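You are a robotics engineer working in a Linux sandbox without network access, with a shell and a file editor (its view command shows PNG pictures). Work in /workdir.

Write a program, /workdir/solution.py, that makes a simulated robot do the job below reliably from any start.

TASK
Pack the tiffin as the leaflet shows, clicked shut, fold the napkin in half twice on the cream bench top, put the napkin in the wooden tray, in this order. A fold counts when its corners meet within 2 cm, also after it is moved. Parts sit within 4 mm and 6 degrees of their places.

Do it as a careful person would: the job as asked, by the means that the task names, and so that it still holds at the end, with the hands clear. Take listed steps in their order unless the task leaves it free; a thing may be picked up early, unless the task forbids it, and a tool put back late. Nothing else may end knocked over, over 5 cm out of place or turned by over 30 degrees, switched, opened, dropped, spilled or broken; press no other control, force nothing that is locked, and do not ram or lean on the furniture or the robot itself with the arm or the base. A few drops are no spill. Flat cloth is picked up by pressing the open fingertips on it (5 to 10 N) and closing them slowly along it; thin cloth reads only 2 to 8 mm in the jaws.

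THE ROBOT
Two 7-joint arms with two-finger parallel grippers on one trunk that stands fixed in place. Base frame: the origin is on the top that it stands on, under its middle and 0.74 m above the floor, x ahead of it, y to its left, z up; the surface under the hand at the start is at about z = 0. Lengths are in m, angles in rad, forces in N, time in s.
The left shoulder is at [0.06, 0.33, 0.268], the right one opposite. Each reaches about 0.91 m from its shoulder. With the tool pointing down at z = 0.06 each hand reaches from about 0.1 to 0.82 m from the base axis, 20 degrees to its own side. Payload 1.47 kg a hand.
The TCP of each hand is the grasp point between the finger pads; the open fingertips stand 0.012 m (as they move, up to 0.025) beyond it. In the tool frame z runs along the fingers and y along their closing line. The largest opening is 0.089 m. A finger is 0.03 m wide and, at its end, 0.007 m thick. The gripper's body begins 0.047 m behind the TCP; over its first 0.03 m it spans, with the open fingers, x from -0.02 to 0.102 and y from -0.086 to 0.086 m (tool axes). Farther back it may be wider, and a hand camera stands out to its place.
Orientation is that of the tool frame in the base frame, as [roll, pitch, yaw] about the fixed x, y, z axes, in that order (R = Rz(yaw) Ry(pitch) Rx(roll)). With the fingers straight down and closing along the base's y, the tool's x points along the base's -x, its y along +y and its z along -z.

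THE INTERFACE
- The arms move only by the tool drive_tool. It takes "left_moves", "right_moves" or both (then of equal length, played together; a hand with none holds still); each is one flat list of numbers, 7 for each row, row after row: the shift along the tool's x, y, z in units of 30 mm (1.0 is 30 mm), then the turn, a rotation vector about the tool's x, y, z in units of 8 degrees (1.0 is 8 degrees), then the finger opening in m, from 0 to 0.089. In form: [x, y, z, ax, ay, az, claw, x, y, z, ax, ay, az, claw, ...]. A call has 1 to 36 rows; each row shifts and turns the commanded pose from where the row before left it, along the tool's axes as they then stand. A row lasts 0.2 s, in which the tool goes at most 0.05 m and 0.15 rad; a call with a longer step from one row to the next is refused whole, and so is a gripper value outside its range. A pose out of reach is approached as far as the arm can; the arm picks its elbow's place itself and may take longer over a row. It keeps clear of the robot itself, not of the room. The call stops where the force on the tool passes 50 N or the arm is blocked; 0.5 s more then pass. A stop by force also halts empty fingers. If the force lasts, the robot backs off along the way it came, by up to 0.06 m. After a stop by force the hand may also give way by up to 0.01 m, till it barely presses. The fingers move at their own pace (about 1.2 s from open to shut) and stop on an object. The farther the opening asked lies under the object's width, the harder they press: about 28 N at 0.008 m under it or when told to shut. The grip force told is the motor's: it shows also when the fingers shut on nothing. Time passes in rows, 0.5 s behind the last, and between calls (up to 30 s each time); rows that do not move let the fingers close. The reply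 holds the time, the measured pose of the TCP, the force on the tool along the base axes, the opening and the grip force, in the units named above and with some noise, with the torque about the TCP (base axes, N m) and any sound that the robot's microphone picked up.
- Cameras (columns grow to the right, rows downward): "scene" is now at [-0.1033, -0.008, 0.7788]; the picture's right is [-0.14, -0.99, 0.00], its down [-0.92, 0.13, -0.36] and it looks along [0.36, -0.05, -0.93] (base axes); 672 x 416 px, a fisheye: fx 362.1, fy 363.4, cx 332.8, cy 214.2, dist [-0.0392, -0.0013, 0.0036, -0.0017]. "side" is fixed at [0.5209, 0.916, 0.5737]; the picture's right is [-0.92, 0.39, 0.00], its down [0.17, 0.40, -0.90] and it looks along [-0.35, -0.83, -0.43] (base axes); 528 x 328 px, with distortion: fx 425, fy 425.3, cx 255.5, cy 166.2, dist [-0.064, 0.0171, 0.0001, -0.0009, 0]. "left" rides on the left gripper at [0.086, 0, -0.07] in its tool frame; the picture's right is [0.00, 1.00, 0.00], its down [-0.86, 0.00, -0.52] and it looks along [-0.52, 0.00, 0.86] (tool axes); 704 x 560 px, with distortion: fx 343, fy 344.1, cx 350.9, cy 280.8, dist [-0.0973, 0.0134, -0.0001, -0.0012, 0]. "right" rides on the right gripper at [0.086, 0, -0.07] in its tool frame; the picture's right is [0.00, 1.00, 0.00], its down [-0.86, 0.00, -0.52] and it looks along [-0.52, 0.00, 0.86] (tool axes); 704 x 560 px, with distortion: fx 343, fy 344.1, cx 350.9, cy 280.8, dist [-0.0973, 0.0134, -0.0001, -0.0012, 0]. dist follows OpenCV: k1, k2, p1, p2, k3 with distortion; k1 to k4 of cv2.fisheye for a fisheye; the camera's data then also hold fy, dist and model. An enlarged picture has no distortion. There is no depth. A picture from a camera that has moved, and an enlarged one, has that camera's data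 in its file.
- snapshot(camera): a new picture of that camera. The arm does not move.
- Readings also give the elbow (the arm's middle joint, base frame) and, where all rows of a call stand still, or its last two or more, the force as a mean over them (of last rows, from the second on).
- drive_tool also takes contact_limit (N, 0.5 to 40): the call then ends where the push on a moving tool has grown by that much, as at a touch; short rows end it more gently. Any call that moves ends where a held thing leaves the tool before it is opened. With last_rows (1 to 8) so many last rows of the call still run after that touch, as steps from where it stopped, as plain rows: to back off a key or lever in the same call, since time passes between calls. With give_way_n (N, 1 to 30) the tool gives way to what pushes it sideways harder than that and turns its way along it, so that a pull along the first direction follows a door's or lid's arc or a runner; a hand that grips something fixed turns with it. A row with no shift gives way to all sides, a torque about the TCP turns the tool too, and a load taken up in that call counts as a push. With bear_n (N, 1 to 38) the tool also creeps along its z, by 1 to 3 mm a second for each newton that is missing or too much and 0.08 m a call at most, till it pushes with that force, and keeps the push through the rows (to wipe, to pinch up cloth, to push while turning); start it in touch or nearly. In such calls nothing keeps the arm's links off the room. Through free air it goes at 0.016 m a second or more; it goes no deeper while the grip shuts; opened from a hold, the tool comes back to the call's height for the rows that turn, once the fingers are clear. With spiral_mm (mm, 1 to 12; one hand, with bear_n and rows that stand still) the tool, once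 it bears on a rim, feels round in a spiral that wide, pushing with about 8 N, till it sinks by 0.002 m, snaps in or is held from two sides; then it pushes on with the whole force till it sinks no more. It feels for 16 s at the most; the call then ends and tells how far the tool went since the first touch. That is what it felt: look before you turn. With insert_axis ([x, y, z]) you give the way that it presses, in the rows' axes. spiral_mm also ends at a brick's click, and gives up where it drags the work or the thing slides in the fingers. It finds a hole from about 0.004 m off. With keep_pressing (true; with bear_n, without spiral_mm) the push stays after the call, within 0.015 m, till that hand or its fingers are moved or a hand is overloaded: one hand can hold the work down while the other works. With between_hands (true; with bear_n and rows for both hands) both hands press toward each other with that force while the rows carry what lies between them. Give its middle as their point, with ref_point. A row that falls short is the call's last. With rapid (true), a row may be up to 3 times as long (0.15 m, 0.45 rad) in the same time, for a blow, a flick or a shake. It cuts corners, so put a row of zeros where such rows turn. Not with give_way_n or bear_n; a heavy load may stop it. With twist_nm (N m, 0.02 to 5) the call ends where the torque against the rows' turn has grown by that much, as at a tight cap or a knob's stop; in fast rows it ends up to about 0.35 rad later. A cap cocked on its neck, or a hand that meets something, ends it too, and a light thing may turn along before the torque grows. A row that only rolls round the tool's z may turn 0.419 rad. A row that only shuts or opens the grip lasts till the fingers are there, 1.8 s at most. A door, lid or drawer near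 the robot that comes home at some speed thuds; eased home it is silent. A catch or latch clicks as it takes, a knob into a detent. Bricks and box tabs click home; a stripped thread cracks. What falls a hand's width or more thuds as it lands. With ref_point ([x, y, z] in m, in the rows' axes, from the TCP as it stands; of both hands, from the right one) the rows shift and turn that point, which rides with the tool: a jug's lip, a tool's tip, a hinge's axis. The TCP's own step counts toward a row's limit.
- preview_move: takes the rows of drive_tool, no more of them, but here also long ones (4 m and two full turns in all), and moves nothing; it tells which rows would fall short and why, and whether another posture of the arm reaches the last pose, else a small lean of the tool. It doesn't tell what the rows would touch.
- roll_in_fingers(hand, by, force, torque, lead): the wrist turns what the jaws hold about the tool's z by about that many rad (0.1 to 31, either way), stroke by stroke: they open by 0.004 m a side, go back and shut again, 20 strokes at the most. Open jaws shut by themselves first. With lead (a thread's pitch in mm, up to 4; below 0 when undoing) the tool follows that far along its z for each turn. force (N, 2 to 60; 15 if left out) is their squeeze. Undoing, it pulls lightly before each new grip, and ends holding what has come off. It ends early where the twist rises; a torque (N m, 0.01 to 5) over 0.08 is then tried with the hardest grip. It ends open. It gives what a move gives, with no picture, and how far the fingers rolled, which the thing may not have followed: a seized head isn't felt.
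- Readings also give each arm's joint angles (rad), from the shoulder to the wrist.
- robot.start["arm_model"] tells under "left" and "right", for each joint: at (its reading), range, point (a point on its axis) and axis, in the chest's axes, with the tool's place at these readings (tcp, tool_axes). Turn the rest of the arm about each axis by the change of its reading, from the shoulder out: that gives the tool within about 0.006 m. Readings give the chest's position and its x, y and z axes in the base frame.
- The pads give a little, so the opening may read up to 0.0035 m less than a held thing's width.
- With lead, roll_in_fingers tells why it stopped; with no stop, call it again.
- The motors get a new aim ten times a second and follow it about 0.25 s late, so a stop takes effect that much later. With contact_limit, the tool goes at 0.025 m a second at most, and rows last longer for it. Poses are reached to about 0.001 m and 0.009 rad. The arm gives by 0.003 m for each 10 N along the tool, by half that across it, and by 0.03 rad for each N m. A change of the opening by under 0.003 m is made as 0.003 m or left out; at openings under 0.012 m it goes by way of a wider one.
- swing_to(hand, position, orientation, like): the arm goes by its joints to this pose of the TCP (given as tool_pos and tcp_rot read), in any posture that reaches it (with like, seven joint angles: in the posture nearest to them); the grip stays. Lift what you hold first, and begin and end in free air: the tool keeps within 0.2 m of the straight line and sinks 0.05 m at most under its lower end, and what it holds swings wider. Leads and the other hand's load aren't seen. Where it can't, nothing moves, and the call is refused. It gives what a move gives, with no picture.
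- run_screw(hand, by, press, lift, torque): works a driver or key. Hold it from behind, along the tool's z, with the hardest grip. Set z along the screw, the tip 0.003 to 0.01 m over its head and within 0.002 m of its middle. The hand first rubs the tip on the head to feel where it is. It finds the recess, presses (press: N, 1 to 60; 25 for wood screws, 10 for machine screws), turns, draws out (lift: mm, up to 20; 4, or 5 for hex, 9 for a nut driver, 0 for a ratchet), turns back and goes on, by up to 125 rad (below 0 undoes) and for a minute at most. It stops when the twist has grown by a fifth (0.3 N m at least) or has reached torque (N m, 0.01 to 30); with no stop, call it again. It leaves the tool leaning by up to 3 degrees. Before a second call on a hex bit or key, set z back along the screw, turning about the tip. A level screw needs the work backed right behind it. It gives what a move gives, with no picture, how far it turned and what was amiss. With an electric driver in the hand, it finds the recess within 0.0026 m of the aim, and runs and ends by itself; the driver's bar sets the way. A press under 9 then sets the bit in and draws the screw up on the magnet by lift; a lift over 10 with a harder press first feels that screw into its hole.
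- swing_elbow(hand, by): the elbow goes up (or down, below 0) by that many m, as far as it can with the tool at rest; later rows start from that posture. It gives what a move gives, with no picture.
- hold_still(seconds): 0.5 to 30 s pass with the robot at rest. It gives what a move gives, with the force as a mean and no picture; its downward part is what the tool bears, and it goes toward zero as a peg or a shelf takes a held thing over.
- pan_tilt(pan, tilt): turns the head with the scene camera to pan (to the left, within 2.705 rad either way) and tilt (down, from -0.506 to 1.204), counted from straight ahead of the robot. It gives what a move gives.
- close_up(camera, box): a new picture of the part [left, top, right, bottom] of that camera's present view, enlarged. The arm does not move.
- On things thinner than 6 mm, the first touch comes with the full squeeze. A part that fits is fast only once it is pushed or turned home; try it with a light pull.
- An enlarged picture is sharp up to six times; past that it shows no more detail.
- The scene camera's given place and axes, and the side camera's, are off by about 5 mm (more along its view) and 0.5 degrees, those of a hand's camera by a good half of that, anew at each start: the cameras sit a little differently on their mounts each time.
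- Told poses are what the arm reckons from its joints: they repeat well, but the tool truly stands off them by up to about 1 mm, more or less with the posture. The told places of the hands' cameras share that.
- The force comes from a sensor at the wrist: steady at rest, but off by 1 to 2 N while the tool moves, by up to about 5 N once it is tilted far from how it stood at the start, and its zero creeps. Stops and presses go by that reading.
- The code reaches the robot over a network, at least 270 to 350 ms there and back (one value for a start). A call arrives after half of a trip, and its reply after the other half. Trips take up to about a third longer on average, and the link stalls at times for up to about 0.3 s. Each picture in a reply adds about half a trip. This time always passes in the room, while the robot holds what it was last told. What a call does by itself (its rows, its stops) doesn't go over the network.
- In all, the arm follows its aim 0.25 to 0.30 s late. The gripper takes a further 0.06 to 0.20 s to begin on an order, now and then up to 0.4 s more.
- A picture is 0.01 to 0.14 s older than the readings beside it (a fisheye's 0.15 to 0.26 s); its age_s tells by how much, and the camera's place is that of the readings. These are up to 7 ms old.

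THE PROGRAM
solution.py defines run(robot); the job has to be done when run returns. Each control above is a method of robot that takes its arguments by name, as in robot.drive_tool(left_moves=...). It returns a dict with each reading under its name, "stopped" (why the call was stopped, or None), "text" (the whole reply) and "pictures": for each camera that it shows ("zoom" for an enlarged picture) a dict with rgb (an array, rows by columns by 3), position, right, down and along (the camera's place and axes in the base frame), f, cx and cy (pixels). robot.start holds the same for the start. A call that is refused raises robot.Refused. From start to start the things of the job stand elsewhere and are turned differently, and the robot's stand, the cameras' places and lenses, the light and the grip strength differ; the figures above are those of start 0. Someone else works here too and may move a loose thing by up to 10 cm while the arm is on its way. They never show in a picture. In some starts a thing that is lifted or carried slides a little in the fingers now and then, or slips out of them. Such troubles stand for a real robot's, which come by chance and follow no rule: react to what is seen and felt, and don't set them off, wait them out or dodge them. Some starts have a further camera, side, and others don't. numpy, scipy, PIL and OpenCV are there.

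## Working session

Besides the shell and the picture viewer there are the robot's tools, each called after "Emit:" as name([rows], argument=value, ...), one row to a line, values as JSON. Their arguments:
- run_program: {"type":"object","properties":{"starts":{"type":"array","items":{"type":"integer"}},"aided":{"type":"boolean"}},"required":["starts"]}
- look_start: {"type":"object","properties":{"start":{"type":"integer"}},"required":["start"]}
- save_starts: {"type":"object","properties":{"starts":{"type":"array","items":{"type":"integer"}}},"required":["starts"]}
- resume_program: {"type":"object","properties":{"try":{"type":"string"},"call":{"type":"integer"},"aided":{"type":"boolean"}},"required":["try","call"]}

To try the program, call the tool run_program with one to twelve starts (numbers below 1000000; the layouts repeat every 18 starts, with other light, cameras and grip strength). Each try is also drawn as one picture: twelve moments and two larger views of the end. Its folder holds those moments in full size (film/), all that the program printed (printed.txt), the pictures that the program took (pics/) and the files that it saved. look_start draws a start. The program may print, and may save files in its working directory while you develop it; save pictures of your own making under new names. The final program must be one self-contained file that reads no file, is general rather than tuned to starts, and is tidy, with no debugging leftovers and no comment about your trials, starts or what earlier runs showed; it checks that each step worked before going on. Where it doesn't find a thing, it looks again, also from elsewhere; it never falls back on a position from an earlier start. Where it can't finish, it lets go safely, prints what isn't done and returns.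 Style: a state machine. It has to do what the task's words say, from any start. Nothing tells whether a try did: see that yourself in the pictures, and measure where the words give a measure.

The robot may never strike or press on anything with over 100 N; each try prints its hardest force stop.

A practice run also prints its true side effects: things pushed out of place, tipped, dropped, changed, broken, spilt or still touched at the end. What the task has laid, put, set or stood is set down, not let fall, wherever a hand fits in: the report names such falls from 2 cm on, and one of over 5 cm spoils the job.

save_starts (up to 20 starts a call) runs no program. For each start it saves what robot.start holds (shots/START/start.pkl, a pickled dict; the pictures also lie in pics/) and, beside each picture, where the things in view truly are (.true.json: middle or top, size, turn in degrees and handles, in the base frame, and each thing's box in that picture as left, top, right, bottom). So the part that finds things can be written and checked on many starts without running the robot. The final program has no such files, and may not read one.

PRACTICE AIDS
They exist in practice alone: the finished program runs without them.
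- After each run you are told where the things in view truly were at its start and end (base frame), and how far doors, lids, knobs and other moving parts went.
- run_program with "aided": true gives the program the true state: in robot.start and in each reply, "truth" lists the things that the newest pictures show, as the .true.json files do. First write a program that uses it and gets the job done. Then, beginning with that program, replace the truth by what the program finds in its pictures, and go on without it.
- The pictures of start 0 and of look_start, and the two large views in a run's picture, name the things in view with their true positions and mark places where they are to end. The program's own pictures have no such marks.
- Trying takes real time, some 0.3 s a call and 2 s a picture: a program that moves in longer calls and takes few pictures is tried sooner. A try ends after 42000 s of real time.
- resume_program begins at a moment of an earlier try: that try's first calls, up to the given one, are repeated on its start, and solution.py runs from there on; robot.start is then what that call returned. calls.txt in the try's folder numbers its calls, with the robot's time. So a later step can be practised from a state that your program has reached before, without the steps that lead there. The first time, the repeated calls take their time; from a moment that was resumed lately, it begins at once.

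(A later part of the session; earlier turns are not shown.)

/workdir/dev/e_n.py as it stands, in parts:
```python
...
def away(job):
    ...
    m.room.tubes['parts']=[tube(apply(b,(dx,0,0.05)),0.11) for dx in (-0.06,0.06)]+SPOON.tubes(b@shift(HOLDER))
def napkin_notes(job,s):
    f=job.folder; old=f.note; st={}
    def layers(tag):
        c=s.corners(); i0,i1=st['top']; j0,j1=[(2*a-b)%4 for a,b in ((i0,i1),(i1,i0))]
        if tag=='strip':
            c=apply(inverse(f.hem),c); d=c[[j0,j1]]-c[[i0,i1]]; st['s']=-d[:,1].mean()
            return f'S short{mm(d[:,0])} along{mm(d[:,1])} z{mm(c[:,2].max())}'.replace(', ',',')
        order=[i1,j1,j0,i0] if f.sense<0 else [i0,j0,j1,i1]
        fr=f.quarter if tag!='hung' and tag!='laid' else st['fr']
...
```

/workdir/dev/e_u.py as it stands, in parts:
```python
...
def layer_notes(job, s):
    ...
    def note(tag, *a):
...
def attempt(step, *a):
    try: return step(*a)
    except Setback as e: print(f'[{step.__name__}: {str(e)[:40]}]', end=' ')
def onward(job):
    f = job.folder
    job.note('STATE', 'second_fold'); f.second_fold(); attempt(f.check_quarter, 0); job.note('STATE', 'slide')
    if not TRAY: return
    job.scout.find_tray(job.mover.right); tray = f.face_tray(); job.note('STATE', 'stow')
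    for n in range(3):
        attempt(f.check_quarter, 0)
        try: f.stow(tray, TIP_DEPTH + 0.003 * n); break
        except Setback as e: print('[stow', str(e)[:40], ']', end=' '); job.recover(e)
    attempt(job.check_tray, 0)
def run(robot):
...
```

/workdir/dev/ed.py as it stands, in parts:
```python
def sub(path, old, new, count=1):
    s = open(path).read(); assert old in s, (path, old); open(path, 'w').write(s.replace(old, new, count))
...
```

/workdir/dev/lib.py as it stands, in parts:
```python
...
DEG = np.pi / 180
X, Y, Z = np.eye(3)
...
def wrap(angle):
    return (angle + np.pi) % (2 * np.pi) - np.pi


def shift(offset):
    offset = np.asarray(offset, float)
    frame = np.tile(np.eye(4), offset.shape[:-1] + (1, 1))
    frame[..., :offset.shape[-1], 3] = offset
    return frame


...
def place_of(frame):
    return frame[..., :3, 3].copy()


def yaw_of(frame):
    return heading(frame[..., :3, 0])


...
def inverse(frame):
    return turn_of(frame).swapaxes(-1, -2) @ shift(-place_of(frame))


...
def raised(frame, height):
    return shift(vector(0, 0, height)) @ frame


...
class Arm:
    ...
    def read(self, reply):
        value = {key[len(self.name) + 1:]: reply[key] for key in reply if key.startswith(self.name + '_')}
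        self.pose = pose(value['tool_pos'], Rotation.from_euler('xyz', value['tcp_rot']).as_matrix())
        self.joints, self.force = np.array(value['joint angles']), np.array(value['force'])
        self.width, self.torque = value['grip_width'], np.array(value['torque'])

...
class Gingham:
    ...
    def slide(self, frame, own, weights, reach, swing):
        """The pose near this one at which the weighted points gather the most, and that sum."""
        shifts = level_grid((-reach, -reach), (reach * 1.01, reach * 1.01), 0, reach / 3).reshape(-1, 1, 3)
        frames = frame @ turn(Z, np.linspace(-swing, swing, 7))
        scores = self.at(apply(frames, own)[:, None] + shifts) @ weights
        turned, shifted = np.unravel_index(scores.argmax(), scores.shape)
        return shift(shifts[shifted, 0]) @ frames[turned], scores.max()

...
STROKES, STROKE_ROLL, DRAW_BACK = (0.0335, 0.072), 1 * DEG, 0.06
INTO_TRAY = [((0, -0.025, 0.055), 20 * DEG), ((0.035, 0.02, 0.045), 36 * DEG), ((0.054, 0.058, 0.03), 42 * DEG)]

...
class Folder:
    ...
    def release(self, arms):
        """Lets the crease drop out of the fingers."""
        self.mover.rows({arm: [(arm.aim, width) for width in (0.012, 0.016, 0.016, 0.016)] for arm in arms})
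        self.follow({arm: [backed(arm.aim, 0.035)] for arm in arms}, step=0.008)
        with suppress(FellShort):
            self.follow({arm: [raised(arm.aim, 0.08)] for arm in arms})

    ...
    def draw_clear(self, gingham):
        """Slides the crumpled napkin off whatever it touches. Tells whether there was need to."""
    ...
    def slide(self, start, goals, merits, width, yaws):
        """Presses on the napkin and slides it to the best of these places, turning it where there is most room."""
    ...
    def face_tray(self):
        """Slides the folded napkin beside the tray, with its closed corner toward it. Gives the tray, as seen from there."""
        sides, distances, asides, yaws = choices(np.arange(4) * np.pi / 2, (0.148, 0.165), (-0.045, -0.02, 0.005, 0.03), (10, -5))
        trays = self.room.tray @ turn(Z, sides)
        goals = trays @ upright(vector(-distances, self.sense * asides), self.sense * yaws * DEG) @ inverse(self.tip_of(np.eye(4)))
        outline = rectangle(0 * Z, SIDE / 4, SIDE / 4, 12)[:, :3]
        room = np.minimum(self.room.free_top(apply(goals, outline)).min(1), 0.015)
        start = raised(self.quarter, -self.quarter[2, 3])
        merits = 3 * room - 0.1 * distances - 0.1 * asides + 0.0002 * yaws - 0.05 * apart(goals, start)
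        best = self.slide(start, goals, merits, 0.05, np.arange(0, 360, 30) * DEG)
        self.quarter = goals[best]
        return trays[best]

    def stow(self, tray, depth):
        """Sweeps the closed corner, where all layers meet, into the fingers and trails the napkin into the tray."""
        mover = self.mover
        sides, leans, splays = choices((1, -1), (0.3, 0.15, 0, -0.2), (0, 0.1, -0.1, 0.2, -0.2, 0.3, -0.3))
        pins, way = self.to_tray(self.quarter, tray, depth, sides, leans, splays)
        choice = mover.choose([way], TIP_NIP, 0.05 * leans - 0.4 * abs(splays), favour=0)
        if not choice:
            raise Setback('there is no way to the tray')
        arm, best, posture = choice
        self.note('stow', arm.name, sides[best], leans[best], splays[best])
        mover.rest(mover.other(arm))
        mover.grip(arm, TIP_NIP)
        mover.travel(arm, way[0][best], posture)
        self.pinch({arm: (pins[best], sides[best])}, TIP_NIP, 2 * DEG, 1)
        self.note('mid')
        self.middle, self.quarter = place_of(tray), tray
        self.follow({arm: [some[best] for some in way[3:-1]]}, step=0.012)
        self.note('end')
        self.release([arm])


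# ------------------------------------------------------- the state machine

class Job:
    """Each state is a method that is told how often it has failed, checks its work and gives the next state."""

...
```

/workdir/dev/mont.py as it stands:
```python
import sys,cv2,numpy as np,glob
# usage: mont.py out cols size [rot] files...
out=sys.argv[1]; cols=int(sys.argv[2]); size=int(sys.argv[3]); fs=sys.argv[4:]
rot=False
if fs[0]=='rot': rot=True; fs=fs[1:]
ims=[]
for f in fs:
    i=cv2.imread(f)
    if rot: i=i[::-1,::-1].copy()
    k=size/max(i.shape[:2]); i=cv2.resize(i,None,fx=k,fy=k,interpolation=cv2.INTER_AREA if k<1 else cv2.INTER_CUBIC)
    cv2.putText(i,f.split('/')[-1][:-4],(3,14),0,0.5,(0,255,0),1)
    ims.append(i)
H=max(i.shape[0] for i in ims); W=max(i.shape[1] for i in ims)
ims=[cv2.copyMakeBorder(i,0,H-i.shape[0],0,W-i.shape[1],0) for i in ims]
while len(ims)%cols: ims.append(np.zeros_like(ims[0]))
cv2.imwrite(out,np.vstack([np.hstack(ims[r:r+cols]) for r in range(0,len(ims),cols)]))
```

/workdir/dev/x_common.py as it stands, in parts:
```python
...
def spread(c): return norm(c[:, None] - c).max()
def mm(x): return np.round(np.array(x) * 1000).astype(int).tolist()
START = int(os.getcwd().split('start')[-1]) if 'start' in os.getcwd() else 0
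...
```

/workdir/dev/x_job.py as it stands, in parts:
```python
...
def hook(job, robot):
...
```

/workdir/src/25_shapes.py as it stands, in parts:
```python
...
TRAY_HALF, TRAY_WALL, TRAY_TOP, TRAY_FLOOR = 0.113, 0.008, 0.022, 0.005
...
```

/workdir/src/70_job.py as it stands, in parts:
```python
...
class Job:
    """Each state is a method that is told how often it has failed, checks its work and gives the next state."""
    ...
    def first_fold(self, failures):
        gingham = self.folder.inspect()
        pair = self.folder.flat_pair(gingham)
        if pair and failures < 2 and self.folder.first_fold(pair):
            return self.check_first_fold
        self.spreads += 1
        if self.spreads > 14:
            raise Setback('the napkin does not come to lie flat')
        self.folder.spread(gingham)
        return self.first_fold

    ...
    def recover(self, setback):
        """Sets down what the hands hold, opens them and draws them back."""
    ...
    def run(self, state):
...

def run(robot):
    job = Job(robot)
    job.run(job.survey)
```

Emit:
resume_program(try="107_start1", call=88, aided=true)

```text
start 1: the program ran to its end; ended at 403 s after 64 calls; force stops 0; side effects: none; picture: runs/123_start1/film.png
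truly, at the start (base frame, m): tiffin carrier middle [0.271, 0.029, 0.077], turned -91.0 degrees; yellow tin middle [0.462, 0.327, 0.029], turned -92.0 degrees; green tin middle [0.457, 0.207, 0.029], turned -92.0 degrees; red tin middle [0.345, 0.332, 0.029], turned -92.0 degrees; pickle pot middle [0.257, 0.372, 0.022], turned -92.0 degrees; steel cover middle [0.336, 0.185, 0.022], turned 90.0 degrees; tiffin spoon middle [0.206, 0.372, 0.066], turned -92.0 degrees; salt pot middle [0.254, 0.308, 0.027], turned -92.0 degrees; pickle lid middle [0.251, 0.245, 0.016], turned 88.0 degrees; carrying handle middle [0.156, 0.197, 0.014], turned 128.0 degrees; salt lid middle [0.249, 0.177, 0.016], turned 88.0 degrees; napkin middle [0.356, -0.18, 0.014], its own corners [[0.338, -0.231, 0.001], [0.256, -0.178, 0.03], [0.315, -0.033, 0.001], [0.505, -0.216, 0.003]], 41% lying open; cream bench top top [0.332, -0.075, 0.0], turned 90.0 degrees; napkin tray top [0.317, -0.454, 0.005], turned -84.0 degrees; leaflet middle [0.603, -0.175, 0.133], turned -87.0 degrees; yellow chopping board middle [0.345, 0.272, 0.023], turned -92.0 degrees
truly, at the end (base frame, m): tiffin carrier middle [0.38, 0.52, 0.077], turned -91.0 degrees; yellow tin middle [0.462, 0.327, 0.029], turned -92.0 degrees; green tin middle [0.457, 0.207, 0.029], turned -92.0 degrees; red tin middle [0.345, 0.332, 0.029], turned -92.0 degrees; pickle pot middle [0.257, 0.372, 0.022], turned -92.0 degrees; steel cover middle [0.336, 0.185, 0.022], turned 90.0 degrees; tiffin spoon middle [0.206, 0.372, 0.066], turned -92.0 degrees; salt pot middle [0.254, 0.308, 0.027], turned -92.0 degrees; pickle lid middle [0.251, 0.245, 0.016], turned 88.0 degrees; carrying handle middle [0.156, 0.197, 0.014],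 turned 128.0 degrees; salt lid middle [0.249, 0.177, 0.016], turned 88.0 degrees; napkin middle [0.329, -0.434, 0.008], its own corners [[0.279, -0.359, 0.013], [0.265, -0.351, 0.017], [0.265, -0.351, 0.02], [0.271, -0.354, 0.016]], 26% lying open; cream bench top top [0.332, -0.075, 0.0], turned 90.0 degrees; napkin tray top [0.317, -0.454, 0.005], turned -84.0 degrees; wooden tray middle [0.317, -0.454, 0.011], turned -84.0 degrees; leaflet middle [0.603, -0.175, 0.133], turned -87.0 degrees
S [[-5,-4],[-6,-5]] | w [39, 32] qx[-8, -4, -3]y[-11, -2, -8] z[6, 8] =15 | qx[-7, -4, -3]y[-12, -3, -9] z[6, 8] =15 | w [16] qx[-6, -2, 0]y[-15, -6, 0] z[0, 3] =18 | [check_tray: the napkin does not lie inside the tray]
```

```bash
cd /workdir; cat runs/123_start1/log.txt | cut -c1-200; python3 dev/mont.py v/m123.png 3 480 $(ls runs/123_start1/pics/*_zoom.png | tail -4 | sed 2d)
```

```text
0 STATE second_fold call 90
0 site 1 [0.2 0.2] [8, 11, -1000, 9, -1000, -1000]
266 sight 0.76 [3, -5]
266 sight 0.86 [0, 0]
278 w [0.0039, 0.0032]
282 sight 0.89 [-1, -3]
290 laid
305 stroked
319 stroked
327 quarter [153, 150] beyond [3, 0] top [149, 150] 0.68 true [[-71,-67,7],[-76,-71,1],[-78,-79,1],[-74,-77,9]] 15
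327 STATE slide call 124
331 refit tray [1, 1, 0] 0.96
331 slide left [-13, -198, -1] -117
362 STATE stow call 134
371 quarter [152, 151] beyond [8, 1] top [144, 150] 0.6 true [[-69,-68,7],[-73,-71,1],[-76,-80,1],[-72,-76,9]] 15
371 stow right -1 0.3 -0.1
388 w [0.0016]
388 mid
394 end
402 quarter [152, 154] beyond [11, 7] top [141, 147] 0.77 true [[-66,-62,13],[-72,-77,17],[-72,-77,20],[-70,-70,16]] 18
402 in tray 106
```

View /workdir/v/m123.png

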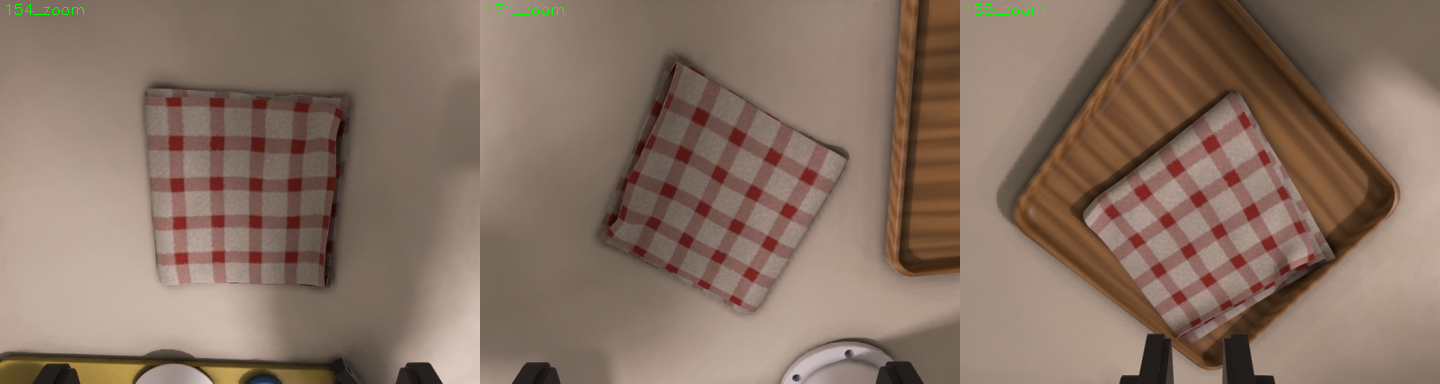

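```bash
cd /workdir; PYTHONPATH=dev python3 - <<'E'
from ed import *
J='src/70_job.py'
sub(N, "((0.054, 0.058, 0.03), 42 * DEG)", "((0.064, 0.06, 0.03), 42 * DEG)")
sub(N, '''        self.note('end')
        self.release([arm])
''', '''        self.note('end')
        self.release([arm])

    def centre(self, tray):
        """Slides the napkin to the middle of the tray that it lies in."""
        self.slide(raised(self.quarter, TRAY_FLOOR - self.quarter[2, 3]), tray[None] @ shift(TRAY_FLOOR * Z), 0 * X[:1], 0.05, ALL_ROUND)
        self.quarter = tray
''')
sub(N, "best = self.slide(start, goals, merits, 0.05, np.arange(0, 360, 30) * DEG)", "best = self.slide(start, goals, merits, 0.05, ALL_ROUND)")
sub(N, "INTO_TRAY = ", "ALL_ROUND = np.arange(0, 360, 30) * DEG\nINTO_TRAY = ")
sub(J, "        self.folder.spread(gingham)\n", "        if self.spreads % 3 != 1 or not self.folder.draw_clear(gingham):\n            self.folder.spread(gingham)\n")
open('dev/e_n.py','w').write(open('dev/e_n.py').read().split('def napkin_notes')[0]+'''def run(robot):
    try:
        job=Job(robot); s=hook(job,robot); f=job.folder; name,values=VARIANTS.get(START,('',{})); print(name,end=': '); globals().update(values)
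        for n in range(3):
            if attempt(job.survey,n): break
        attempt(job.uncover,0)
        for n in range(3):
            if attempt(job.calibrate,n): break
        away(job); layer_notes(job,s); state=job.first_fold
        while state==job.first_fold and job.spreads<6:
            job.note('STATE','first_fold')
            try: state=job.first_fold(0)
            except Setback as e: print('[',str(e)[:40],']',end=' '); job.spreads+=1; job.recover(e)
        print('spreads',job.spreads,end=' '); attempt(f.check_strip); print('sense',f.sense,end=' '); f.sense=1; onward(job)
    except Exception: print(traceback.format_exc()[-200:].replace('^','').replace('~',''))
VARIANTS={}
''')
sub('dev/e_u.py', "    attempt(job.check_tray, 0)", "    attempt(job.check_tray, 0); c = place_of(inverse(tray) @ f.quarter); print('at', mm(c[:2]), round(wrap(yaw_of(f.quarter) - yaw_of(tray)) / DEG), end=' '); job.note('STATE', 'centre'); f.centre(tray); attempt(job.check_tray, 0)")
E
sed -n 50,68p src/25_shapes.py >/dev/null; grep -n "def find_tray" -A14 src/50_scout.py; dev/build.sh dev/x_common.py dev/x_job.py dev/e_u.py dev/e_n.py && python3 -c "import solution"
```

```text
73:    def find_tray(self, arm):
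74-        """Measures the tray anew, and looks for it all around if it has been moved."""
75-        view = self.eyes.look_at(arm, place_of(self.room.tray), 0.25, 0.4)
76-        if not self.refit('tray', tray_shape, [view]):
77-            sighting, merit = find_slab([view], tray_shape, 'wood', (TRAY_HALF, TRAY_HALF), TRAY_TOP)
78-            if merit < 0.2:
79-                raise Setback('the tray is not to be seen')
80-            self.room.tray = sighting.pose
81-
82-    def covered(self, cloth):
83-        """The points of the carrier's footprint that lie under the cloth."""
84-        points = apply(self.carrier, FOOTPRINT)
85-        return points[cloth.query(points[:, :2])[0] < 0.003]
86-
87-    def sight_carrier(self):
```

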